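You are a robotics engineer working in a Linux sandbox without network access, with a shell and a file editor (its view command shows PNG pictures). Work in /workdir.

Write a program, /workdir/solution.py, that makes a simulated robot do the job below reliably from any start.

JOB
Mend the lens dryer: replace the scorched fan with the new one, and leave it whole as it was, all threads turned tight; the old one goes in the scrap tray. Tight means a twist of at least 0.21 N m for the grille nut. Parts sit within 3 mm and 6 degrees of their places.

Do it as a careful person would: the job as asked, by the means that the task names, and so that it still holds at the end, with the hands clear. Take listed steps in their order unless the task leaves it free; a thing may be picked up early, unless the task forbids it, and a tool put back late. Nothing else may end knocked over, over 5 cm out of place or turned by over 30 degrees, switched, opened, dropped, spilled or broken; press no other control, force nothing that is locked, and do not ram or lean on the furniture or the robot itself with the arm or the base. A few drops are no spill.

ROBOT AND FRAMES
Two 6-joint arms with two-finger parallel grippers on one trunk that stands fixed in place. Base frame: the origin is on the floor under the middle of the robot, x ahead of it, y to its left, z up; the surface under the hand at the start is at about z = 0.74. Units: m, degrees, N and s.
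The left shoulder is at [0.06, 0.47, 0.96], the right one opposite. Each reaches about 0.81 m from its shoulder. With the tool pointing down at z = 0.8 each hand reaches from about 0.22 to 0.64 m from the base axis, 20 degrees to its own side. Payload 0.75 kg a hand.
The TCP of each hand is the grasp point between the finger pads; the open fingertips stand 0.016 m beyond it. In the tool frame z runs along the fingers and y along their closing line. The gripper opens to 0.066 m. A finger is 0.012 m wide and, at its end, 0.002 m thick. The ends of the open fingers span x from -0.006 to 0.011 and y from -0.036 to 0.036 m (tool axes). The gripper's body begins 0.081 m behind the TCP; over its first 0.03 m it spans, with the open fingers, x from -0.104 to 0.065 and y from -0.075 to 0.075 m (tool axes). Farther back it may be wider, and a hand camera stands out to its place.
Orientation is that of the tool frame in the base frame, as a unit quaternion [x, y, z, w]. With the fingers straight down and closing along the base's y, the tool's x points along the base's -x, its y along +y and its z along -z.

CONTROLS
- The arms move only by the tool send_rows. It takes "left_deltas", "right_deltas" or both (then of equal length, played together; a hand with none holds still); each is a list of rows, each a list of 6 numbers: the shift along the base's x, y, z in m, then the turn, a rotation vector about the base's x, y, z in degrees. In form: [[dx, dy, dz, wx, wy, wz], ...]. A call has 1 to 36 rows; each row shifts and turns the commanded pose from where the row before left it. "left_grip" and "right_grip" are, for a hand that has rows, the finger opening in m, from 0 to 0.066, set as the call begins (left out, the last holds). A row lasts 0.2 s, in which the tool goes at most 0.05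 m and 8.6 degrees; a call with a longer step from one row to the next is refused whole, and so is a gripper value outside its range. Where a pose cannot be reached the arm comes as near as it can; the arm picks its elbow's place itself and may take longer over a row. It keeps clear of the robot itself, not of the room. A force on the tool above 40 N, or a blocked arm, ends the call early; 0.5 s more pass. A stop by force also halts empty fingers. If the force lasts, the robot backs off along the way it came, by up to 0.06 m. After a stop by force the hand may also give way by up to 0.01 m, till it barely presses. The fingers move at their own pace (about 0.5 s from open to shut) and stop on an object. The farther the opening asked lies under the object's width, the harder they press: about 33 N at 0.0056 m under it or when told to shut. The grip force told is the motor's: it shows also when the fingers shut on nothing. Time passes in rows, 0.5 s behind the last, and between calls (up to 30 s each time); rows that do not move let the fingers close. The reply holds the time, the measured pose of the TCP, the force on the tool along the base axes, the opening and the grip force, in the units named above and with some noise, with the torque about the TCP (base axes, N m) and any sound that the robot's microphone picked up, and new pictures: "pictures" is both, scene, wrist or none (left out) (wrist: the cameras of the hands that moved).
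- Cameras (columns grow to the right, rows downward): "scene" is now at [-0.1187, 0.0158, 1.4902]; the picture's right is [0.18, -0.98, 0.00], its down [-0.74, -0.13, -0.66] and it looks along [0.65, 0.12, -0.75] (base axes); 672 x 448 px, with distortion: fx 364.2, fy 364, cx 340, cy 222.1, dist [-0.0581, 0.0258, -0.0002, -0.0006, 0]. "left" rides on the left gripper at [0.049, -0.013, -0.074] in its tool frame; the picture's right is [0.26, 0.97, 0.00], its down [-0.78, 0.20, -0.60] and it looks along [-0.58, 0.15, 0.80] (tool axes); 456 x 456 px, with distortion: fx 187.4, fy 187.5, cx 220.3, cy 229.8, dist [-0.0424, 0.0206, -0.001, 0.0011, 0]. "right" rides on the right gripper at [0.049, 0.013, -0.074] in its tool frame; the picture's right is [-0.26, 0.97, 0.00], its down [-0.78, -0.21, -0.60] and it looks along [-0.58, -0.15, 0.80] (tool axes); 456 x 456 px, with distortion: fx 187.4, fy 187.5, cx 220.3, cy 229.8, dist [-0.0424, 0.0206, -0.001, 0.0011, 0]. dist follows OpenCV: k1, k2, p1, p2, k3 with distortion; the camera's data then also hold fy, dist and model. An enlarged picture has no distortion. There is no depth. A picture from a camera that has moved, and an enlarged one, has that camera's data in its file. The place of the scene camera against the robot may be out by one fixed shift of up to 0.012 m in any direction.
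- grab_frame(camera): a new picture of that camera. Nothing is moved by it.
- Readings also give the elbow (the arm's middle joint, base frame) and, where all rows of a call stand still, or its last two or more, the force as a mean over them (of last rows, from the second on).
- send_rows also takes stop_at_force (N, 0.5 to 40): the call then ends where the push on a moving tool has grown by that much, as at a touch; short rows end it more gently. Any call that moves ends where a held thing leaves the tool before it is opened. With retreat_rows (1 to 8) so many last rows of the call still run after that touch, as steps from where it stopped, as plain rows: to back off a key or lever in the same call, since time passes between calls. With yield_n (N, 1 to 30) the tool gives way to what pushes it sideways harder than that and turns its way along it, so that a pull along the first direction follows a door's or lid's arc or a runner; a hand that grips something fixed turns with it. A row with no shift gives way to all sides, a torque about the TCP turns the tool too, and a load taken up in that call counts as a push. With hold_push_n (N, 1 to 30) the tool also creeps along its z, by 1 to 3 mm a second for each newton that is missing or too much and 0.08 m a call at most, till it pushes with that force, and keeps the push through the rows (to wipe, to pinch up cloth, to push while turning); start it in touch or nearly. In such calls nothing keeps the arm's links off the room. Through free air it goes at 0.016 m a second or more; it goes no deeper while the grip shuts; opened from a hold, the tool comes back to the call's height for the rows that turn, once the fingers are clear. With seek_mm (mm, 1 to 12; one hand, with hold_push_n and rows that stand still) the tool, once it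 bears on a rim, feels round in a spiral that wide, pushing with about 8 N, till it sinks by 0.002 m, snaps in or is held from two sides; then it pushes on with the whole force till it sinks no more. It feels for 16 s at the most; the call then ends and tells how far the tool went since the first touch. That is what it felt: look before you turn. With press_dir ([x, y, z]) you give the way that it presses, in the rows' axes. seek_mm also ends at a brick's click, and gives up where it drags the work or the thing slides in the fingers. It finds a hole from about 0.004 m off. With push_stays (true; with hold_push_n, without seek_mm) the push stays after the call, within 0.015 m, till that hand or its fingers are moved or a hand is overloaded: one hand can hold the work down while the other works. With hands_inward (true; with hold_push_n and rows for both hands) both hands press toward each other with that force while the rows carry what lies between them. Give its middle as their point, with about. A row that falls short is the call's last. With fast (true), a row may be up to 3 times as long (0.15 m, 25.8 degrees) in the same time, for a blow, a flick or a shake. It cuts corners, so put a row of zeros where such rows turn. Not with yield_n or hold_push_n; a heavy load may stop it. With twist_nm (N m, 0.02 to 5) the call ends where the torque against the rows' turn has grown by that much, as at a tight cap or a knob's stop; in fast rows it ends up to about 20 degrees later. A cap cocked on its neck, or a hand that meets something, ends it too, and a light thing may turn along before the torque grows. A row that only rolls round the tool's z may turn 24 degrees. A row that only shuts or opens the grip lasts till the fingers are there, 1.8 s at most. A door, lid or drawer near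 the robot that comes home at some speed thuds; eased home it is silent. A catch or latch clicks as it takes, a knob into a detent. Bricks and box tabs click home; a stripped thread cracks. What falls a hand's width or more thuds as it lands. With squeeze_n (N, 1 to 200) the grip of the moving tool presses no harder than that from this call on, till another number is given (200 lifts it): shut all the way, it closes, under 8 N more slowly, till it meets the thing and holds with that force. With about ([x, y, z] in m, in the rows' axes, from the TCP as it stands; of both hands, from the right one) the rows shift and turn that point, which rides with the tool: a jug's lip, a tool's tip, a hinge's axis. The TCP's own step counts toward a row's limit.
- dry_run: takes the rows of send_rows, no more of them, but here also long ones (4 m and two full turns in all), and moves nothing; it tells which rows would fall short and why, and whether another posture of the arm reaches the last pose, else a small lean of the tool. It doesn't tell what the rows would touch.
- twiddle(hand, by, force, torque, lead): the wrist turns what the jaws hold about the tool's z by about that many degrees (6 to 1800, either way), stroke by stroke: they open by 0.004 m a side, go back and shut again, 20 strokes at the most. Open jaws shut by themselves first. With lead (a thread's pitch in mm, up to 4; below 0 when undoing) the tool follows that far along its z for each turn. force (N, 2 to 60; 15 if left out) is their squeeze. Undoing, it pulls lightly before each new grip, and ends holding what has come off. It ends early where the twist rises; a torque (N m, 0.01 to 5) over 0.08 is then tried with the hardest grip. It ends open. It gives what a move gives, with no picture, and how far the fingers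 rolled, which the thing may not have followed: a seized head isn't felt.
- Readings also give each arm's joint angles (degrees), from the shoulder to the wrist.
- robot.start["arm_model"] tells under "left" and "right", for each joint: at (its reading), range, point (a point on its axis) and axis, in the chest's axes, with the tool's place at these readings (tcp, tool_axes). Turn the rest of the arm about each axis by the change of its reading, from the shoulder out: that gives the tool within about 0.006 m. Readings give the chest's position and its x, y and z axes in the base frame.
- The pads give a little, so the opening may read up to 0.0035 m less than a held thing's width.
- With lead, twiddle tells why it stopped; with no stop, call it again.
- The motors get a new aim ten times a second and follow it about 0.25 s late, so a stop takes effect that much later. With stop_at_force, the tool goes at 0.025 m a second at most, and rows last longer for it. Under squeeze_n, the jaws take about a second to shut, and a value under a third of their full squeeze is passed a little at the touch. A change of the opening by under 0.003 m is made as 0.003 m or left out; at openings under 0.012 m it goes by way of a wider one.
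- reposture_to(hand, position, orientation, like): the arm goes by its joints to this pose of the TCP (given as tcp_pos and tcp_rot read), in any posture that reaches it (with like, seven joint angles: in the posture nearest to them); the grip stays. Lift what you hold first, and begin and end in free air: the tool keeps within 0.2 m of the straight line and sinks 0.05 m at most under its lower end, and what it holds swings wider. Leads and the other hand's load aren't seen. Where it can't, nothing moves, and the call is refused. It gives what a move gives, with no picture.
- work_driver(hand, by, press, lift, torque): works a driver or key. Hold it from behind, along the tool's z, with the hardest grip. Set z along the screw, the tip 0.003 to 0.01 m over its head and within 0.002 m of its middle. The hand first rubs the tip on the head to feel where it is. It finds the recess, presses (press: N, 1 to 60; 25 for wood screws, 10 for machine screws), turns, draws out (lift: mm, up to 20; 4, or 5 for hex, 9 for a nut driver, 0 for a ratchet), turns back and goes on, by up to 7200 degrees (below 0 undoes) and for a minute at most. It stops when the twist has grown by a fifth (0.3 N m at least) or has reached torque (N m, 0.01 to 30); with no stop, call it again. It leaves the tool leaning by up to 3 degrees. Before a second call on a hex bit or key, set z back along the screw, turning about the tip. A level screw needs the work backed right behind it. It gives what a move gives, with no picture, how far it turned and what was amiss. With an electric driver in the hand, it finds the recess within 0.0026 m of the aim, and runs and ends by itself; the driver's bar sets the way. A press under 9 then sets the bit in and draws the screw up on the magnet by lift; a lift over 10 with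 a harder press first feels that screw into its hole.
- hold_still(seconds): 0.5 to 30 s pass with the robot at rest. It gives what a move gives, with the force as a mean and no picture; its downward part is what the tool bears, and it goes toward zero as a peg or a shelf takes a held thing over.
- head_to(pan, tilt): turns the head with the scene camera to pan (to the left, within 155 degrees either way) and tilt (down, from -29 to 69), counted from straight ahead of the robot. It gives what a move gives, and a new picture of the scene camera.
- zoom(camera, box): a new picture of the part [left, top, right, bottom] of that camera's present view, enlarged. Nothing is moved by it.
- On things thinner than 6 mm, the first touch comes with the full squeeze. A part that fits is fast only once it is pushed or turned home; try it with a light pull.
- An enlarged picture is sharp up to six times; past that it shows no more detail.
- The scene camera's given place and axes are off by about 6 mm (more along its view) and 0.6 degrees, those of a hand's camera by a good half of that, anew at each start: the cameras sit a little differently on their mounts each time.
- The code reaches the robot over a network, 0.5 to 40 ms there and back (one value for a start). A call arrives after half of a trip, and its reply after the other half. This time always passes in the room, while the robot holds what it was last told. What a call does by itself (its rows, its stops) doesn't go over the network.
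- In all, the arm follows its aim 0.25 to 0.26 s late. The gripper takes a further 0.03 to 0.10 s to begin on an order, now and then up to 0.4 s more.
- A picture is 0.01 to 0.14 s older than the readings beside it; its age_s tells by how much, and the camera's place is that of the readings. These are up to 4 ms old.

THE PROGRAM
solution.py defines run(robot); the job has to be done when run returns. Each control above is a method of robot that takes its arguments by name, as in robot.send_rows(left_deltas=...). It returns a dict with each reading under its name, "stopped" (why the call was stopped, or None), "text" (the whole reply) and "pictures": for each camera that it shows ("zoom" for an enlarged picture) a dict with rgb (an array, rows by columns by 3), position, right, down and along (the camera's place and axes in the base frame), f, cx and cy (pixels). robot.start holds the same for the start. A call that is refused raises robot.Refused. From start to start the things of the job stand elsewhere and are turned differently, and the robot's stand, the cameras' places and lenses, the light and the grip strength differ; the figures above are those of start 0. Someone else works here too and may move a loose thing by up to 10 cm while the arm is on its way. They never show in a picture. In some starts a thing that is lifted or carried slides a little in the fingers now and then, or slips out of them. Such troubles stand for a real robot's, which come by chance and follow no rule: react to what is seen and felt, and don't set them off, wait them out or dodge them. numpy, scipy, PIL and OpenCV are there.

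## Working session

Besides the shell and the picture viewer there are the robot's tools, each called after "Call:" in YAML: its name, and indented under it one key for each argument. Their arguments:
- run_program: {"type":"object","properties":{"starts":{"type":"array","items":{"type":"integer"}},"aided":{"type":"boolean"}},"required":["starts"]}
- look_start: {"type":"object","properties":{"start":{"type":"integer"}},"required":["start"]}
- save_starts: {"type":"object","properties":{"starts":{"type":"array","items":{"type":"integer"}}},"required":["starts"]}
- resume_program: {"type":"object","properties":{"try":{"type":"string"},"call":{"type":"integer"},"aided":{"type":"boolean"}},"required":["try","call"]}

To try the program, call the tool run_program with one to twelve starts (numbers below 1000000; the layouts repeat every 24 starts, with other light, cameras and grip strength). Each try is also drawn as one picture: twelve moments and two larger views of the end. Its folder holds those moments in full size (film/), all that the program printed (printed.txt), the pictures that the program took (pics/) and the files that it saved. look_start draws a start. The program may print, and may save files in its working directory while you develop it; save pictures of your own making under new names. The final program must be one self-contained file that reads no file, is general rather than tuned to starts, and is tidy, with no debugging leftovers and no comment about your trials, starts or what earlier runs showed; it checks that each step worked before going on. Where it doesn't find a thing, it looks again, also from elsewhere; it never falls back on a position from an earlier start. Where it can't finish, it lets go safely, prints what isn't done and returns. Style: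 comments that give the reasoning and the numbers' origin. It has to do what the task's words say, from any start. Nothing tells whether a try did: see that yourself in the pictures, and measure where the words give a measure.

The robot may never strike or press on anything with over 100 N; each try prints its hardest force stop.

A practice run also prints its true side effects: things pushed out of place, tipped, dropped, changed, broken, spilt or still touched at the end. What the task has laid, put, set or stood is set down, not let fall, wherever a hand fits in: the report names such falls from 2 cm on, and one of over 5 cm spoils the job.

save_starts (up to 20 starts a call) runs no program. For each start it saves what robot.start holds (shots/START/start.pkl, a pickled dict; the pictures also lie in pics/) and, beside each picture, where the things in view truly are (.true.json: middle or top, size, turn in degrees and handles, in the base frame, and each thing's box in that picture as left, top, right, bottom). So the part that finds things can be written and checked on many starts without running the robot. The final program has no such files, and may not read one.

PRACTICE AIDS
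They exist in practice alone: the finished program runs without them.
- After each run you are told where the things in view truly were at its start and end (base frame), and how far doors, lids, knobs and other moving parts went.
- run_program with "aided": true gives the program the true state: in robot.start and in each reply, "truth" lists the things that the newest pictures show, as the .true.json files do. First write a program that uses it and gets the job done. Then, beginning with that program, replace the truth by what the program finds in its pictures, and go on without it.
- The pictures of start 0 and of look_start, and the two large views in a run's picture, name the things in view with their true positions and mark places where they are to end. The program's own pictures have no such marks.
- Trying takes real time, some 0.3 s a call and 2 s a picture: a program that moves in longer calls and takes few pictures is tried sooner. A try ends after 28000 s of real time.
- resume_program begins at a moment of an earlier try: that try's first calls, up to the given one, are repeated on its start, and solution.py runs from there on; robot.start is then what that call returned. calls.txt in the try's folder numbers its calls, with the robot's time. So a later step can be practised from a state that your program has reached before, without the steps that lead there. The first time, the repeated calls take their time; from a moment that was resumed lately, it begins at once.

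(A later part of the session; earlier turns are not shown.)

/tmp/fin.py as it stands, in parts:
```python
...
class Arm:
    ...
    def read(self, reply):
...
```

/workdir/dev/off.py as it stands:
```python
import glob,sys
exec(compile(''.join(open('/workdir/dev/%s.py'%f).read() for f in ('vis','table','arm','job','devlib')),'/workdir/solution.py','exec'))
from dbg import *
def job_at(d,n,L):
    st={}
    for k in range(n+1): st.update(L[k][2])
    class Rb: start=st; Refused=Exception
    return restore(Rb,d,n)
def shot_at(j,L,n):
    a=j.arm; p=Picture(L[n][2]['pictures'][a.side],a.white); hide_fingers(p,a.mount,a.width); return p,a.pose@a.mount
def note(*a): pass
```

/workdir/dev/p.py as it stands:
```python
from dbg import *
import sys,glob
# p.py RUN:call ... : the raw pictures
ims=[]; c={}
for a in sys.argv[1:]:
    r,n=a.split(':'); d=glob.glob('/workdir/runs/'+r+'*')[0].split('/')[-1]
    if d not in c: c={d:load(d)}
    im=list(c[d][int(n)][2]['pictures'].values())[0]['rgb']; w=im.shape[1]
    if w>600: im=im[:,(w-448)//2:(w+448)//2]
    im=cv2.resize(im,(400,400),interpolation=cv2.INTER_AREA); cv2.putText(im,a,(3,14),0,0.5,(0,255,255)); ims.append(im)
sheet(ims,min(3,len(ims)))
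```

```bash
cd /workdir/dev && awk '/STEP bring fan shroud/{f=1} /STEP bring first|STEP bring second/{f=0} f' ../runs/047_start159/out.txt | grep -v " sink " | cut -c1-150 | head -130
```

```text
#326 STEP bring fan shroud t0
   #329 see fan shroud 0.88/270 [412.2 533.9  -1.5] y-80.9 tilt [-0.6  0.2] 
   #331 see fan shroud 0.76/261 [411.8 534.7   0.4] y-81.0 tilt [-0.1  0.1] 
   #337 gripped l [401.9 588.6 766.8] tilt [-0.1 -0.2] az -80.3 F [-0.5 -2.0 -0.1] Tz 0.04 w 22.9
   #339 held fan shroud 0.91/221 pad at [-0.7 -1.2  0.9] [ 0.6 -0.4 -0.4] org [-55.5  -0.1  27.0] ax [0.4 0.4]
   #339 see dryer 0.94/102 [366.3  63.5  -0.3] y-79.8 tilt [-0.0  0.1] 
   #341 held fan shroud 0.90/218 pad at [-0.1 -0.1  0.2] [ 0.2 -0.1 -0.0] org [-55.6  -0.2  27.0] ax [0.5 0.6]
   #341 see dryer 0.97/118 [365.7  63.5  -0.7] y-80.8 tilt [-0.0  0.2] 
   #343 held fan shroud 0.89/216 pad at [-0.0  0.1  0.1] [-0.1 -0.0  0.0] org [-55.6  -0.1  27.1] ax [0.5 0.5]
   #343 see dryer 0.76/83 [367.1  65.6  -0.3] y-77.7 tilt [ 0.0 -0.0] 
   #347 aligned [ 0.1 -0.2 73.4  0.1 -0.5 73.1] tilt [ 0.2 -0.1] F [-5.3  4.5 -1.5] w22.9
   #355 held fan shroud 0.90/217 pad at [-0.0  0.0 -0.1] [ 0.1 -0.4  0.1] org [-55.7  -0.3  26.6] ax [0.9 0.5]
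   #355 entered [ 1.1  0.7 70.5  1.1 -0.5 71.8] tilt [-0.7 -0.1] F [-3.1  0.1 14.3] w22.9
   #361 held fan shroud 0.92/220 pad at [-0.0 -0.0 -0.0] [-0.1  0.0 -0.0] org [-55.8  -0.3  26.6] ax [0.9 0.5]
   #361 see dryer 0.79/94 [367.0  65.6  -0.5] y-77.4 tilt [-0.0  0.1] 
   #363 held fan shroud 0.92/220 pad at [-0.0  0.1  0.1] [0.0 0.0 0.1] org [-55.8  -0.2  26.7] ax [0.9 0.5]
   #363 see dryer 0.77/83 [366.9  65.6  -0.3] y-77.6 tilt [0.0 0.0] 
   #363 aligned [ 0.1 -0.1 74.4  0.1  0.8 74.3] tilt [0.1 0.2] F [ 0.0 -0.2  1.9] w22.9
   #371 held fan shroud 0.90/218 pad at [-0.0  0.0  0.1] [-0.3 -0.3  0.1] org [-55.9  -0.2  26.5] ax [1.2 0.2]
   #371 entered [ 1.3  1.0 70.1  1.3  0.4 71.4] tilt [-0.7 -0.7] F [-1.4  1.0 19.3] w22.9
   #377 held fan shroud 0.88/210 pad at [ 0.1 -0.0 -0.1] [ 0.2  0.1 -0.0] org [-55.8  -0.2  26.4] ax [1.1 0.4]
   #377 see dryer 0.81/95 [367.1  65.6  -0.5] y-78.1 tilt [-0.0  0.1] 
   #379 held fan shroud 0.93/224 pad at [-0.0  0.0  0.0] [-0.0 -0.0  0.0] org [-55.8  -0.2  26.4] ax [1.1 0.4]
   #379 see dryer 0.78/88 [366.8  65.6  -0.6] y-78.4 tilt [-0.0  0.1] 
   #380 aligned [ 1.0  0.8 75.0  1.0  0.6 74.4] tilt [ 0.3 -0.1] F [-0.2 -0.3  1.8] w22.9
   #388 held fan shroud 0.90/219 pad at [-0.3  0.1  0.2] [-0.1 -0.2  0.0] org [-56.1  -0.1  26.4] ax [1.3 0.4]
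   #388 entered [ 3.2  1.1 70.6  3.2  1.1 72.0] tilt [-0.7  0.1] F [-0.9  0.7 18.1] w22.9
   #394 held fan shroud 0.93/223 pad at [ 0.3 -0.1 -0.1] [-0.1  0.0 -0.0] org [-55.9  -0.2  26.3] ax [1.3 0.3]
   #394 see dryer 0.79/86 [367.1  65.4  -0.3] y-77.4 tilt [ 0.0 -0.0] 
   #396 held fan shroud 0.90/217 pad at [ 0.1 -0.0 -0.1] [ 0.1  0.1 -0.0] org [-55.8  -0.2  26.2] ax [1.3 0.4]
   #396 see dryer 0.75/80 [366.9  65.2  -0.3] y-77.6 tilt [0.0 0.0] 
   #399 aligned [-1.4 -0.1 73.1 -1.4 -0.1 72.7] tilt [0.2 0.2] F [-3.7  6.2 -1.2] w22.9
   #407 held fan shroud 0.88/215 pad at [-0.2  0.1  0.1] [-0.0 -0.9  0.1] org [-56.3  -0.2  25.4] ax [2.2 0.4]
   #407 entered [-0.8  0.0 70.3 -0.8 -0.5 71.3] tilt [-0.5 -0.4] F [-1.2  0.1 16.7] w22.9
   #413 held fan shroud 0.91/220 pad at [-0.0  0.0  0.0] [-0.1 -0.0  0.0] org [-56.3  -0.1  25.5] ax [2.2 0.3]
   #413 see dryer 0.79/85 [366.4  65.4  -0.6] y-78.9 tilt [0.0 0.1] 
   #415 held fan shroud 0.93/225 pad at [ 0.2 -0.2 -0.1] [ 0.1  0.0 -0.1] org [-56.1  -0.3  25.3] ax [2.2 0.4]
   #415 see dryer 0.75/80 [366.7  65.4  -0.3] y-77.9 tilt [ 0.0 -0.0] 
   #419 aligned [-0.5  1.4 73.7 -0.5  1.1 72.9] tilt [0.4 0.3] F [-5.5  7.4  0.0] w22.9
   #427 held fan shroud 0.86/211 pad at [-0.1 -0.0 -1.2] [ 0.1 -4.6  0.0] org [-57.0  -0.4  19.6] ax [6.7 0.5]
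   #427 entered [ 0.1  2.0 63.4 -0.2  1.3 71.5] tilt [-3.8  0.0] F [1.4 1.3 5.5] w23.0
   #431 held fan shroud 0.87/207 pad at [-0.1  0.1  0.6] [-0.0 -0.4 -0.1] org [-57.1  -0.2  19.7] ax [7.2 0.4]
   #431 see dryer 0.81/82 [366.7  65.6  -0.4] y-79.0 tilt [0.0 0.0] 
   #433 held fan shroud 0.79/193 pad at [-0.3  0.2 -1.2] [0.6 0.7 0.3] org [-57.3  -0.4  19.3] ax [6.5 1.0]
   #433 see dryer 0.88/89 [367.0  65.9  -0.5] y-79.1 tilt [0.0 0.1] 
   #435 aligned [-0.1 -0.7 74.0 -0.1 -1.0 73.5] tilt [ 0.2 -0.1] F [ 6.4 -8.4 -2.5] w22.9
   #443 held fan shroud 0.83/201 pad at [ 0.5 -0.2  0.7] [-0.5 -0.4 -0.2] org [-56.9  -0.3  19.5] ax [6.9 0.4]
   #443 entered [ 0.2 -1.3 71.6  0.2 -0.2 72.5] tilt [-0.5 -1.1] F [-2.1  1.4 15.6] w22.9
#446 TROUBLE
Trouble: the fan shroud does not go on.
find dryer (313, 0.94, array([2.5, 1.7]))
find heater plate (226, 0.96, array([1.2, 1.2]))
find top grille (221, 0.94, array([1.2, 0.9]))
find first grille nut (149, 0.93, array([209.9, 387.6]))
find second grille nut (142, 0.87, array([ 0.0, -0.0]))
#451 STEP put_down fan shroud t598
find heater plate (225, 0.95, array([-0.3, -0.2]))
find top grille (221, 0.94, array([0.2, 0.4]))
find first grille nut (149, 0.94, array([-0.1, -0.0]))
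find second grille nut (143, 0.87, array([-0.0, -0.0]))
   #454 held fan shroud 0.79/192 pad at [ 0.3 -0.0  0.6] [-0.3 -0.2 -0.2] org [-56.6  -0.1  19.9] ax [7.1 0.1]
      laid at -0.9
   #463 see fan shroud 0.90/281 [437.2 525.8  -1.1] y-0.8 tilt [-0.4 -0.3] 
#463 STEP bring fan shroud t0
   #465 see fan shroud 0.92/278 [436.9 526.0  -2.2] y-0.8 tilt [-0.5 -0.1] 
   #467 see fan shroud 0.91/322 [437.2 525.8  -0.9] y-0.7 tilt [-0.2 -0.0] 
   #472 gripped l [382.6 525.3 766.0] tilt [ 0.3 -0.5] az -0.6 F [-0.5 -0.3  0.8] Tz 0.01 w 23.0
   #474 held fan shroud 0.92/222 pad at [-0.2 -1.1 -0.6] [ 0.4 -0.0 -0.6] org [-54.6   0.6  26.6] ax [-0.1 -0.1]
   #474 see dryer 0.80/99 [367.2  65.9  -0.6] y-77.7 tilt [-0.0  0.0] 
   #476 held fan shroud 0.93/226 pad at [-0.2  0.1  0.1] [-0.0  0.0  0.1] org [-54.8   0.7  26.7] ax [-0.1 -0.1]
   #476 see dryer 0.76/91 [367.0  65.2  -0.3] y-77.9 tilt [-0.0  0.1] 
   #478 held fan shroud 0.90/220 pad at [ 0.0  0.1 -0.0] [ 0.0 -0.0 -0.0] org [-54.8   0.8  26.7] ax [-0.1 -0.1]
   #478 see dryer 0.75/81 [367.2  65.3  -0.3] y-77.0 tilt [ 0.0 -0.0] 
   #480 aligned [-0.0 -0.5 72.4 -0.0 -0.4 72.5] tilt [-0.0 -0.0] F [-5.5  5.9 -0.9] w23.0
   #488 held fan shroud 0.89/220 pad at [-0.0  0.1 -0.0] [ 0.1 -0.3  0.2] org [-54.9   0.7  26.4] ax [ 0.2 -0.1]
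   #488 entered [ 0.3  0.9 70.5  0.3  0.5 71.3] tilt [-0.4  0.2] F [ 0.3 -0.6 16.2] w23.0
   #495 held fan shroud 0.93/228 pad at [-0.0 -0.2  0.0] [-0.0 -0.0 -0.1] org [-54.9   0.6  26.4] ax [ 0.2 -0.1]
   #495 see dryer 0.82/89 [367.0  65.5  -0.3] y-77.3 tilt [ 0.0 -0.0] 
   #497 held fan shroud 0.89/219 pad at [ 0.1  0.0 -0.0] [0.1 0.0 0.0] org [-54.8   0.6  26.4] ax [ 0.2 -0.0]
   #497 see dryer 0.80/86 [367.4  65.4  -0.3] y-77.1 tilt [0.0 0.0] 
   #501 aligned [ 0.1  0.2 74.0  0.1  0.1 75.2] tilt [-0.6 -0.1] F [ 2.0 -2.6 -1.3] w23.0
   #509 held fan shroud 0.88/210 pad at [ 0.2 -0.1 -0.2] [-0.1  0.7  0.1] org [-54.5   0.3  26.8] ax [-0.5 -0.1]
   #509 entered [ 3.0  1.6 70.8  3.0  0.7 73.3] tilt [-1.2 -0.8] F [-0.9  0.0 16.9] w23.0
   #515 held fan shroud 0.92/221 pad at [-0.2  0.0  0.1] [0.1 0.2 0.1] org [-54.6   0.3  27.0] ax [-0.7 -0.0]
   #515 see dryer 0.80/102 [366.3  65.7  -0.7] y-78.3 tilt [-0.1  0.1] 
   #517 held fan shroud 0.93/221 pad at [-0.1  0.1  0.2] [-0.1 -0.0  0.1] org [-54.7   0.3  27.1] ax [-0.6 -0.1]
   #517 see dryer 0.80/97 [367.0  65.5  -0.5] y-77.4 tilt [-0.0  0.0] 
   #519 aligned [ 1.7  0.7 73.9  1.7  0.9 73.6] tilt [ 0.1 -0.1] F [-4.1  5.0 -1.8] w23.0
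   #527 held fan shroud 0.90/217 pad at [ 0.0  0.0 -0.1] [ 0.1 -0.5  0.1] org [-54.8   0.2  26.6] ax [-0.1  0.0]
   #527 entered [ 2.7  0.5 70.6  2.7  0.2 71.4] tilt [-0.4 -0.2] F [-0.1  0.8 18.4] w23.0
   #533 held fan shroud 0.91/222 pad at [-0.1 -0.0  0.1] [0.1 0.0 0.0] org [-54.9   0.1  26.7] ax [-0.1  0.1]
   #533 see dryer 0.79/93 [367.4  65.7  -0.3] y-77.1 tilt [-0.0  0.0] 
   #535 held fan shroud 0.92/227 pad at [ 0.2 -0.1 -0.1] [ 0.1 -0.0  0.0] org [-54.8  -0.0  26.5] ax [-0.1  0.2]
   #535 see dryer 0.77/84 [367.3  65.7  -0.3] y-76.9 tilt [ 0.0 -0.0] 
   #539 aligned [-1.8  0.7 72.3 -1.8  0.6 72.2] tilt [0.1 0.2] F [-3.5  4.5 -1.4] w23.0
   #547 held fan shroud 0.87/213 pad at [-0.0  0.1  0.0] [-0.1 -0.4 -0.0] org [-54.9   0.1  26.2] ax [0.3 0.1]
   #547 entered [-0.4  0.5 70.3 -0.4  0.2 71.1] tilt [-0.4 -0.2] F [ 0.1 -1.4 17.9] w22.9
   #553 held fan shroud 0.90/219 pad at [-0.1  0.1  0.1] [ 0.0 -0.1  0.1] org [-55.0   0.1  26.3] ax [0.4 0.1]
   #553 see dryer 0.81/96 [367.0  65.7  -0.4] y-77.6 tilt [-0.0  0.0] 
   #555 held fan shroud 0.94/226 pad at [ 0.2 -0.1 -0.2] [ 0.2 -0.0  0.0] org [-54.8  -0.1  26.0] ax [0.4 0.3]
   #555 see dryer 0.79/90 [367.5  65.3  -0.4] y-77.3 tilt [0.0 0.0] 
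   #558 aligned [-0.4  2.1 73.4 -0.4  2.3 73.1] tilt [ 0.1 -0.1] F [-3.3  4.0 -1.7] w22.9
   #565 held fan shroud 0.85/207 pad at [-0.5  0.4  0.3] [-0.3 -3.7  0.4] org [-56.1  -0.0  22.7] ax [4.1 0.1]
   #565 entered [ 0.5  3.1 64.1  0.2  3.0 71.5] tilt [-3.5 -0.5] F [-0.8  1.8  6.1] w23.0
   #570 held fan shroud 0.83/201 pad at [ 0.1 -0.1 -0.1] [ 0.1 -0.0 -0.0] org [-55.9  -0.2  22.5] ax [4.1 0.2]
   #570 see dryer 0.79/84 [366.7  65.4  -0.6] y-79.1 tilt [0.0 0.1] 
   #572 held fan shroud 0.87/215 pad at [ 0.2 -0.0 -0.1] [0.1 0.0 0.0] org [-55.8  -0.3  22.4] ax [4.1 0.3]
   #572 see dryer 0.76/80 [366.6  65.4  -0.6] y-79.7 tilt [0.0 0.1] 
   #573 aligned [-0.0 -1.4 75.2 -0.0 -1.6 74.5] tilt [ 0.3 -0.2] F [ 1.4 -1.6 -0.1] w22.9
   #581 held fan shroud 0.81/192 pad at [-0.0 -0.4 -1.0] [ 0.1  0.6 -0.1] org [-55.6  -0.5  21.9] ax [3.6 0.4]
   #581 entered [-0.3 -0.5 60.9 -0.3 -0.5 59.4] tilt [ 0.8 -0.1] F [ 0.4 -1.3  3.5] w22.9
   #582 down [-0.1 -0.3 56.7 -0.1 -0.4 55.3] tilt [ 0.7 -0.0] F [-0.7  3.0  8.7] w23.0
   #583 down [-0.1 -0.3 56.6 -0.1 -0.4 55.2] tilt [ 0.7 -0.0] F [-0.7  1.8 11.5] w22.9
   #584 wiggled [-1.2 -0.7 48.5 -1.2  0.6 47.1] tilt [0.7 0.3] F [-0.6  2.6  1.0] w23.0
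   #585 down [-1.1 -0.4 37.7 -1.1  0.6 35.9] tilt [0.8 0.3] F [0.5 0.0 2.4] w23.0
   #586 down [-0.9 -0.4 28.3 -0.9  0.4 27.1] tilt [0.6 0.1] F [ 1.4 -0.4  2.5] w23.0
   #587 down [-0.8 -0.2 15.2 -0.9  0.6 13.8] tilt [0.7 0.1] F [ 0.7 -0.3  3.3] w23.0
   #588 down [-0.9 -0.3  3.4 -0.9  0.4  2.2] tilt [ 0.6 -0.1] F [ 1.5 -0.8  3.3] w23.0
   #589 held fan shroud 0.73/142 pad at [0.1 0.4 0.1] [-0.7 -2.6  0.9] org [-55.9  -0.9  19.5] ax [ 6.1 -0.2]
   #595 see dryer 0.77/135 [367.1  66.1  -1.2] y-78.8 tilt [ 0.0 -0.2] 
      lift -0.52 cant 0.2 (0.50) [ 0.2 -0.4] fan shroud
#595 STEP bring heater plate t0
   #597 see heater plate 0.86/173 [626.7 436.6  -1.0] y-80.8 tilt [-0.2  0.6] 
   #600 see heater plate 0.92/143 [626.1 437.1  -0.3] y-80.7 tilt [-0.3  0.5] 
   #605 gripped l [618.4 492.4 760.1] tilt [0.4 0.0] az -80.9 F [4.3 0.7 0.7] Tz -0.02 w 23.0
   #607 held heater plate 0.92/78 pad at [-0.1  1.7  0.1] [-0.3  0.1  0.9] org [-55.9  -0.5  20.6] ax [ 0.4 -0.0]
   #607 see dryer 0.81/141 [366.4  65.4  -0.5] y-80.1 tilt [-0.1  0.1] 
   #609 held heater plate 0.95/80 pad at [-0.0  0.1  0.1] [-0.1 -0.1  0.0] org [-55.9  -0.4  20.7] ax [ 0.5 -0.1]
   #609 see dryer 0.70/121 [366.9  65.5  -0.4] y-79.7 tilt [0.0 0.2] 
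   #611 held heater plate 0.94/75 pad at [-0.1  0.0  0.1] [ 0.0 -0.0  0.0] org [-56.0  -0.4  20.7] ax [ 0.5 -0.1]
```

```bash
cd /workdir/dev && cat v3.py dbg.py | head -60; grep -n -E "find first|see dryer|STEP|TROUBLE|see first" ../runs/047_start159/out.txt | awk 'NR<45 || NR>95' | cut -c1-110
```

```text
from off import *
import off
# v3.py RUN:call:expr ...: redraw the last fit that the expression makes on that call's picture
ims=[]; f0=off.fit; cache={}
for arg in sys.argv[1:]:
    r,n,ex=arg.split(':'); n=int(n); d=glob.glob('/workdir/runs/'+r+'*')[0].split('/')[-1]; L=cache.setdefault(d,None) or load(d); cache[d]=L
    j=job_at(d,n,L); p,cam=shot_at(j,L,n); j.arm.shot=lambda:(p,cam); fs=[]
    def g(*a,**k): fs.append(f0(*a,**k)); return fs[-1]
    off.fit=g
    try: print(eval(ex))
    except Trouble as t: print(t)
    uv=fs[-1].edges.uv; k=4 if np.ptp(uv,axis=0).max()<90 else 2 if np.ptp(uv,axis=0).max()<200 else 1
    c=((uv.min(0)+uv.max(0))/2).astype(int)*k; im=draw(p,fs[-1:],k); ims.append(im[max(c[1]-210,0):c[1]+210,max(c[0]-210,0):c[0]+210])
sheet(ims,min(3,len(ims)))
import cv2, numpy as np, pickle
from PIL import Image
def draw(pic,fits,k=2):
    im=cv2.resize(pic.rgb,None,fx=k,fy=k,interpolation=cv2.INTER_CUBIC)
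    if pic.hidden.any():
        cs,_=cv2.findContours(cv2.resize(pic.hidden,None,fx=k,fy=k),cv2.RETR_LIST,cv2.CHAIN_APPROX_SIMPLE); cv2.drawContours(im,cs,-1,(255,0,255),1)
    for f in fits:
        if not hasattr(f,'edges'): continue
        for uv,g,s in zip(f.edges.uv,f.good,f.sure):
            p=((uv+0.5)*k-0.5)*16
            cv2.circle(im,(int(p[0]),int(p[1])),18,(0,255,0) if g else (255,255,0) if s>0.3 else (255,0,0),-1,cv2.LINE_AA,4)
    return im
def sheet(ims,n,out='/workdir/dev/m.png'):
    w=max(i.shape[1] for i in ims); h=max(i.shape[0] for i in ims)
    W=Image.new('RGB',(w*n,h*((len(ims)+n-1)//n)))
    for k,i in enumerate(ims): W.paste(Image.fromarray(i),(w*(k%n),h*(k//n)))
    W.save(out)
def load(d): return pickle.load(open('/workdir/runs/'+d+'/log.pkl','rb'))
def plot(panels,out='/workdir/dev/m.png',w=600,h=300,n=3):
    ims=[]
    cols=[(200,0,0),(0,140,0),(0,0,220),(200,120,0),(150,0,150),(0,150,150)]
    for title,curves in panels:
        im=np.full((h,w,3),255,np.uint8)
        X=np.concatenate([c[0] for c in curves]); Y=np.concatenate([c[1] for c in curves])
        x0,x1,y0,y1=X.min(),X.max()+1e-9,Y.min(),Y.max()+1e-9
        f=lambda x,y:np.c_[50+(np.array(x)-x0)/(x1-x0)*(w-60),h-20-(np.array(y)-y0)/(y1-y0)*(h-40)].astype(np.int32)
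        for v in np.linspace(y0,y1,5):
            p=f([x0,x1],[v,v]); cv2.line(im,tuple(p[0]),tuple(p[1]),(220,220,220)); cv2.putText(im,'%.2f'%v,(0,p[0][1]),0,0.4,(0,0,0))
        for v in np.linspace(x0,x1,5):
            p=f([v],[y0]); cv2.putText(im,'%.2f'%v,(p[0][0]-25,h-4),0,0.4,(0,0,0))
        for k,c in enumerate(curves):
            p=f(c[0],c[1])
            if len(c)<3: cv2.polylines(im,[p],False,cols[k%6],1,cv2.LINE_AA)
            for a in p: cv2.circle(im,tuple(a),2,cols[k%6],-1)
        cv2.putText(im,title,(60,14),0,0.5,(0,0,0))
        ims.append(im)
    sheet(ims,n,out)
4:   #5 see dryer 0.94/516 [368.3  45.9   2.1] y-86.9 tilt [-1.2  2.6] 
6:   #8 see dryer 0.93/502 [382.6  67.7   1.6] y-90.1 tilt [-4.5  0.5] 
8:#8 STEP unscrew second grille nut t0
9:   #10 see dryer 0.69/211 [363.9  61.7   1.2] y-83.0 tilt [ 0.4 -0.3] 
10:   #12 see dryer 0.72/211 [364.2  61.4   1.2] y-82.7 tilt [ 0.3 -0.2] 
11:   #14 see dryer 0.73/217 [364.9  60.7   1.5] y-82.9 tilt [ 0.6 -0.2] 
13:   #24 see dryer 0.74/221 [364.0  58.5   1.8] y-84.0 tilt [ 0.6 -0.3] 
15:   #33 see dryer 0.75/220 [364.1  58.4   1.8] y-84.1 tilt [ 0.5 -0.4] 
17:   #43 see dryer 0.78/229 [364.2  58.7   1.8] y-84.1 tilt [ 0.6 -0.4] 
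19:   #52 see dryer 0.74/223 [364.2  58.6   1.7] y-84.0 tilt [ 0.5 -0.4] 
21:   #63 see dryer 0.73/222 [364.1  58.5   2.0] y-83.9 tilt [ 0.5 -0.4] 
23:   #70 see dryer 0.76/225 [364.2  58.1   1.9] y-84.3 tilt [ 0.6 -0.4] 
25:   #78 see dryer 0.75/219 [364.0  57.7   1.4] y-84.0 tilt [ 0.4 -0.3] 
30:   #87 see dryer 0.96/229 [365.3  60.1   0.3] y-85.4 tilt [-0.1  0.0] 
32:#87 STEP put_down second grille nut t0
41:#98 STEP unscrew first grille nut t0
42:   #102 see dryer 0.85/314 [363.7  59.3   0.1] y-85.7 tilt [ 0.1 -0.1] 
43:   #104 see dryer 0.89/310 [364.2  59.5   0.2] y-85.7 tilt [ 0.1 -0.1] 
44:   #106 see dryer 0.82/277 [364.3  59.2   0.4] y-85.6 tilt [ 0.0 -0.0] 
46:   #112 see dryer 0.85/280 [364.7  60.7   0.1] y-84.7 tilt [ 0.0 -0.0] 
48:   #119 see dryer 0.82/269 [364.2  61.8   0.3] y-83.7 tilt [0.0 0.0] 
50:   #128 see dryer 0.83/275 [364.1  61.8   0.4] y-83.6 tilt [0.1 0.0] 
52:   #135 see dryer 0.82/273 [364.5  62.8   0.2] y-82.9 tilt [ 0.1 -0.0] 
54:   #143 see dryer 0.82/266 [364.3  64.5   0.2] y-81.8 tilt [ 0.2 -0.1] 
56:   #151 see dryer 0.85/276 [364.9  65.7   0.3] y-80.8 tilt [ 0.1 -0.1] 
58:   #165 see dryer 0.87/281 [365.2  66.2   0.0] y-80.3 tilt [ 0.2 -0.1] 
63:   #177 see dryer 0.77/177 [366.0  65.8  -0.6] y-80.1 tilt [-0.3  0.3] 
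65:#177 STEP put_down first grille nut t0
74:   #188 see first grille nut 0.97/147 [511.3 150.3   0.8] y-35.1 tilt [-0.2 -0.0] 
75:#188 STEP pick_up top grille t0
76:   #190 see dryer 0.82/250 [366.3  64.8  -1.2] y-79.5 tilt [-0.2  0.4] 
77:   #192 see dryer 0.79/248 [366.4  65.4  -0.8] y-79.6 tilt [-0.1  0.3] 
83:   #201 see dryer 0.68/119 [366.5  65.0  -0.7] y-80.3 tilt [0.0 0.4] 
85:#201 STEP put_down top grille t0
88:find first grille nut (117, 0.76, array([-209.7, -385.7]))
97:#213 STEP pick_up heater plate t0
98:   #215 see dryer 0.79/257 [366.0  65.3  -1.1] y-80.3 tilt [-0.1  0.6] 
99:   #217 see dryer 0.85/257 [366.7  65.0  -1.1] y-80.4 tilt [-0.2  0.8] 
107:   #230 see dryer 0.74/125 [367.6  65.6  -0.9] y-80.4 tilt [-0.1  0.3] 
109:#230 STEP put_down heater plate t0
113:find first grille nut (119, 0.76, array([ 0.2, -0.6]))
122:#242 STEP pick_up fan shroud t0
123:   #244 see dryer 0.73/291 [366.0  65.8  -1.5] y-80.4 tilt [0.2 0.1] 
124:   #246 see dryer 0.68/279 [366.9  65.3  -0.8] y-81.1 tilt [-0.1  0.3] 
414:   #642 see dryer 0.75/142 [366.7  65.7  -0.3] y-80.2 tilt [-0.1  0.3] 
416:   #644 see dryer 0.70/124 [367.5  65.8  -0.4] y-78.9 tilt [0.1 0.3] 
418:   #646 see dryer 0.73/128 [368.1  66.0  -0.3] y-78.5 tilt [0.1 0.3] 
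427:   #660 see dryer 0.71/123 [367.1  65.3  -0.1] y-79.8 tilt [0.1 0.1] 
429:   #662 see dryer 0.69/117 [366.5  65.4  -0.3] y-80.1 tilt [0.1 0.2] 
442:   #681 see dryer 0.72/115 [366.2  65.2  -0.6] y-79.9 tilt [-0.0  0.2] 
444:#681 STEP bring first grille nut t0
445:   #683 see first grille nut 0.93/155 [511.9 150.3  -0.3] y1.2 tilt [-0.2 -0.2] 
446:   #685 see first grille nut 0.97/148 [511.0 150.1   0.8] y1.2 tilt [-0.3 -0.1] 
449:   #690 see dryer 0.77/157 [366.5  65.0  -1.0] y-79.9 tilt [-0.2  0.1] 
451:   #692 see dryer 0.75/162 [366.4  65.1  -0.8] y-80.3 tilt [-0.1  0.1] 
453:   #694 see dryer 0.74/160 [366.4  64.5  -0.9] y-80.0 tilt [-0.1  0.1] 
464:   #710 see dryer 0.77/241 [366.4  65.0  -0.7] y-80.1 tilt [0.0 0.4] 
466:#710 STEP screw_down first grille nut t0
467:   #712 see dryer 0.94/229 [365.1  65.9   0.1] y-80.2 tilt [0.3 0.3] 
468:   #714 see dryer 0.91/223 [365.4  65.7   0.2] y-80.3 tilt [0.2 0.3] 
469:   #716 see dryer 0.93/222 [365.0  66.1   0.3] y-80.3 tilt [0.3 0.2] 
471:   #726 see dryer 0.97/231 [365.6  68.3   0.2] y-78.6 tilt [0.3 0.1] 
473:   #733 see dryer 0.89/216 [365.4  68.3   0.2] y-78.7 tilt [0.3 0.1] 
475:   #739 see dryer 0.97/229 [365.2  68.4   0.1] y-78.6 tilt [0.3 0.1] 
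477:   #745 see dryer 0.94/219 [365.1  69.5   0.4] y-77.7 tilt [0.3 0.1] 
479:   #752 see dryer 0.95/228 [364.6  69.5   0.2] y-77.5 tilt [0.3 0.1] 
481:   #760 see dryer 0.96/224 [363.8  69.5   0.0] y-77.4 tilt [0.4 0.1] 
484:   #769 see dryer 0.79/234 [364.5  69.8   0.2] y-77.8 tilt [0.3 0.1] 
486:#769 STEP bring second grille nut t0
491:   #782 see dryer 0.90/309 [364.4  72.1  -0.2] y-77.4 tilt [ 0.1 -0.3] 
493:   #784 see dryer 0.86/317 [365.0  72.2  -0.2] y-77.4 tilt [-0.1 -0.3] 
495:   #786 see dryer 0.89/308 [364.8  72.3  -0.1] y-77.5 tilt [-0.1 -0.4] 
503:   #799 see dryer 0.93/413 [365.2  72.5  -0.2] y-77.4 tilt [-0.1 -0.5] 
505:#799 STEP screw_down second grille nut t0
506:   #802 see dryer 0.93/536 [364.4  70.7  -0.4] y-77.4 tilt [ 0.5 -0.3] 
507:   #804 see dryer 0.93/546 [364.7  70.8  -0.4] y-77.4 tilt [ 0.4 -0.3] 
508:   #806 see dryer 0.92/552 [364.6  70.9  -0.2] y-77.4 tilt [ 0.5 -0.4] 
510:   #812 see dryer 0.93/562 [364.0  70.9  -0.2] y-77.8 tilt [ 0.5 -0.4] 
512:   #818 see dryer 0.93/560 [362.8  70.9  -0.4] y-78.5 tilt [ 0.6 -0.5] 
514:   #824 see dryer 0.95/570 [362.6  70.4  -0.4] y-78.8 tilt [ 0.5 -0.4] 
516:   #831 see dryer 0.92/553 [363.0  70.5  -0.2] y-78.7 tilt [ 0.4 -0.4] 
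518:   #837 see dryer 0.93/565 [362.8  70.5  -0.3] y-78.9 tilt [ 0.4 -0.4] 
520:   #845 see dryer 0.93/562 [362.9  70.5  -0.2] y-78.9 tilt [ 0.5 -0.4] 
523:   #854 see dryer 0.75/189 [362.8  69.9  -0.8] y-79.0 tilt [ 0.2 -0.0] 
525:#854 STEP tighten second grille nut t0
526:   #856 see dryer 0.94/465 [362.5  70.2  -0.1] y-79.2 tilt [ 0.2 -0.2] 
527:   #858 see dryer 0.91/412 [362.4  70.1  -0.2] y-79.1 tilt [ 0.3 -0.2] 
528:   #864 see dryer 0.92/470 [363.0  69.6   0.3] y-79.3 tilt [ 0.1 -0.1] 
530:#878 STEP tighten first grille nut t1145
531:   #880 see dryer 0.86/274 [361.9  69.6  -0.3] y-79.2 tilt [ 0.1 -0.0] 
532:   #882 see dryer 0.86/256 [361.9  69.5  -0.3] y-79.1 tilt [0.1 0.0] 
533:   #888 see dryer 0.83/275 [362.7  69.5   0.6] y-78.7 tilt [-0.2  0.0] 
535:#895 STEP check dryer t1161
```

```bash
cd /workdir/dev && python3 v3.py "047_start159:341:j.see(j.base)and 0" "047_start159:343:j.see(j.base)and 0" "047_start159:363:j.see(j.base)and 0" "047_start159:646:j.see(j.base)and 0" "047_start159:12:j.see(j.base)and 0" "047_start159:694:j.see(j.base)and 0"; cp m.png m2.png; python3 p.py 047_start159:202
```

```text
   #-1 held fan shroud 0.90/218 pad at [-0.1 -0.1  0.2] [ 0.2 -0.1 -0.0] org [-55.6  -0.2  27.0] ax [0.5 0.6]
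   #-1 see dryer 0.97/118 [365.7  63.5  -0.7] y-80.8 tilt [-0.0  0.2] 
0
   #-1 held fan shroud 0.89/216 pad at [-0.0  0.1  0.1] [-0.1 -0.0  0.0] org [-55.6  -0.1  27.1] ax [0.5 0.5]
   #-1 see dryer 0.76/83 [367.1  65.6  -0.3] y-77.7 tilt [ 0.0 -0.0] 
0
   #-1 held fan shroud 0.92/220 pad at [-0.0  0.1  0.1] [0.0 0.0 0.1] org [-55.8  -0.2  26.7] ax [0.9 0.5]
   #-1 see dryer 0.77/83 [366.9  65.6  -0.3] y-77.6 tilt [0.0 0.0] 
0
   #-1 held top grille 0.90/61 pad at [ 0.2  0.0 -0.2] [0.1 0.1 0.0] org [-54.3   0.8  20.1] ax [-0.1  0.1]
   #-1 see dryer 0.73/128 [368.1  66.0  -0.3] y-78.5 tilt [0.1 0.3] 
0
   #-1 see dryer 0.72/211 [364.2  61.4   1.2] y-82.7 tilt [ 0.3 -0.2] 
0
   #-1 held first grille nut 0.94/100 pad at [0.0 0.1 0.0] [-0.4 -0.4  0.0] org [ 1.5 -0.1 24.2] ax [ 0.9 -0.6]
   #-1 see dryer 0.74/160 [366.4  64.5  -0.9] y-80.0 tilt [-0.1  0.1] 
0
```

View /workdir/dev/m2.png

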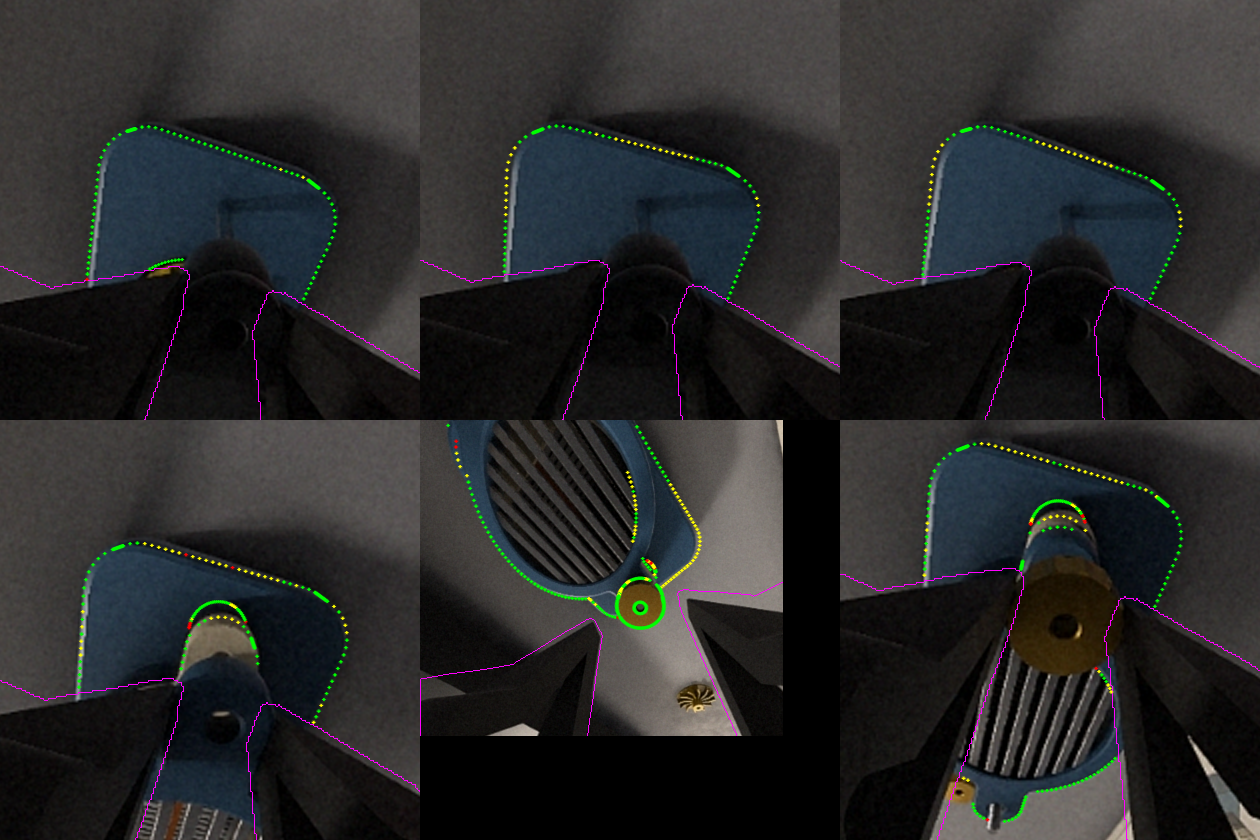

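View /workdir/dev/m.png

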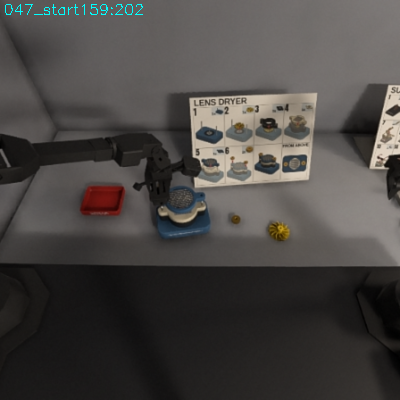

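```bash
cd /workdir/dev && cat > e34.py <<'E'
import glob,re,numpy as np
rows=[]
for d in sorted(glob.glob('/workdir/runs/0[34]*')):
    try: lines=open(d+'/out.txt').read().split('\n')
    except: continue
    if int(d.split('/')[-1][:3])<37: continue
    cur=None
    for i,l in enumerate(lines):
        if 'STEP' in l:
            cur=None
            if re.search('bring (fan shroud|heater|top)',l): cur=[d.split('/')[-1],l.split('bring ')[1][:6],[],0,[]]; rows.append(cur)
        m=re.search(r'see dryer ([\d.]+)/(\d+) \[(.*?)\] y(\S+)',l)
        if m and cur: cur[2].append(float(m[4])); cur[4].append(float(m[1]))
        if 'entered' in l and cur: cur[3]+=1
for n in 'fan sh','heater','top gr':
    R=[r for r in rows if r[1]==n and len(r[2])>=4]
    A=np.array([[r[2][0]-r[2][-1],r[2][1]-r[2][-1],r[2][2]-r[2][-1]] for r in R])
    print(n,len(R),'mean',A.mean(0).round(2),'sd',A.std(0).round(2),'max',np.abs(A).max(0).round(2),'d12',(A[:,2]-A[:,1]).std().round(2),'d02',(A[:,2]-A[:,0]).std().round(2),np.bincount([r[3] for r in R]))
    for r,a in zip(R,A):
        if r[3]>1 or abs(a[2]-a[0])>0.7: print('    ',r[0],a.round(1),r[3],r[4][:3])
E
python3 e34.py
```

```text
fan sh 62 mean [ 0.01 -0.03  0.09] sd [0.36 0.38 0.41] max [1.1 1.7 1.8] d12 0.5 d02 0.44 [ 0 55  5  0  0  0  2]
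     038_start109 [-0.2 -0.6  0.6] 2 [0.77, 0.81, 0.84]
     038_start97 [-0.6  0.5  0.7] 1 [0.83, 0.84, 0.85]
     039_start114 [0.  0.1 0.6] 2 [0.8, 0.81, 0.83]
     039_start116 [-0.3  0.5  0.5] 1 [0.83, 0.84, 0.83]
     045_start125 [-0.8 -0.7  0.3] 2 [0.77, 0.78, 0.88]
     045_start134 [0.3 0.2 0.1] 2 [1.0, 1.0, 1.0]
     045_start138 [0.7 0.5 0.7] 2 [0.85, 0.84, 0.84]
     047_start159 [-0.7 -1.7  1.4] 6 [0.94, 0.97, 0.76]
     047_start159 [1.1 0.9 1.8] 6 [0.8, 0.76, 0.75]
heater 61 mean [-0.03  0.07  0.03] sd [0.34 0.27 0.28] max [0.9 0.6 0.7] d12 0.18 d02 0.32 [ 0 59  2]
     039_start115 [-0.7  0.3  0.2] 1 [0.87, 0.89, 0.88]
     040_start115 [-0.6  0.4  0.2] 1 [0.85, 0.88, 0.85]
     045_start125 [-0.2  0.5  0.7] 2 [0.81, 0.82, 0.8]
     045_start137 [0.  0.2 0. ] 2 [0.96, 0.97, 0.98]
top gr 59 mean [0.06 0.03 0.08] sd [0.42 0.35 0.34] max [1.3 1.1 1.4] d12 0.35 d02 0.42 [ 0 55  3  1]
     037_start55 [0.2 0.  0. ] 2 [0.93, 0.98, 0.96]
     038_start106 [0.4 0.8 0.4] 2 [0.88, 0.88, 0.87]
     039_start111 [ 1.2  1.1 -0.1] 1 [0.89, 0.84, 0.86]
     039_start114 [ 1.3 -0.3  1.4] 3 [0.86, 0.92, 0.88]
     039_start115 [-0.7 -0.1  0.4] 1 [0.89, 0.88, 0.85]
     040_start126 [-0.4  0.2  0.4] 1 [0.97, 0.94, 0.96]
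     047_start157 [1.3 0.5 0.3] 1 [0.82, 0.85, 0.85]
     047_start159 [-0.3  1.   1.4] 2 [0.75, 0.7, 0.73]
```

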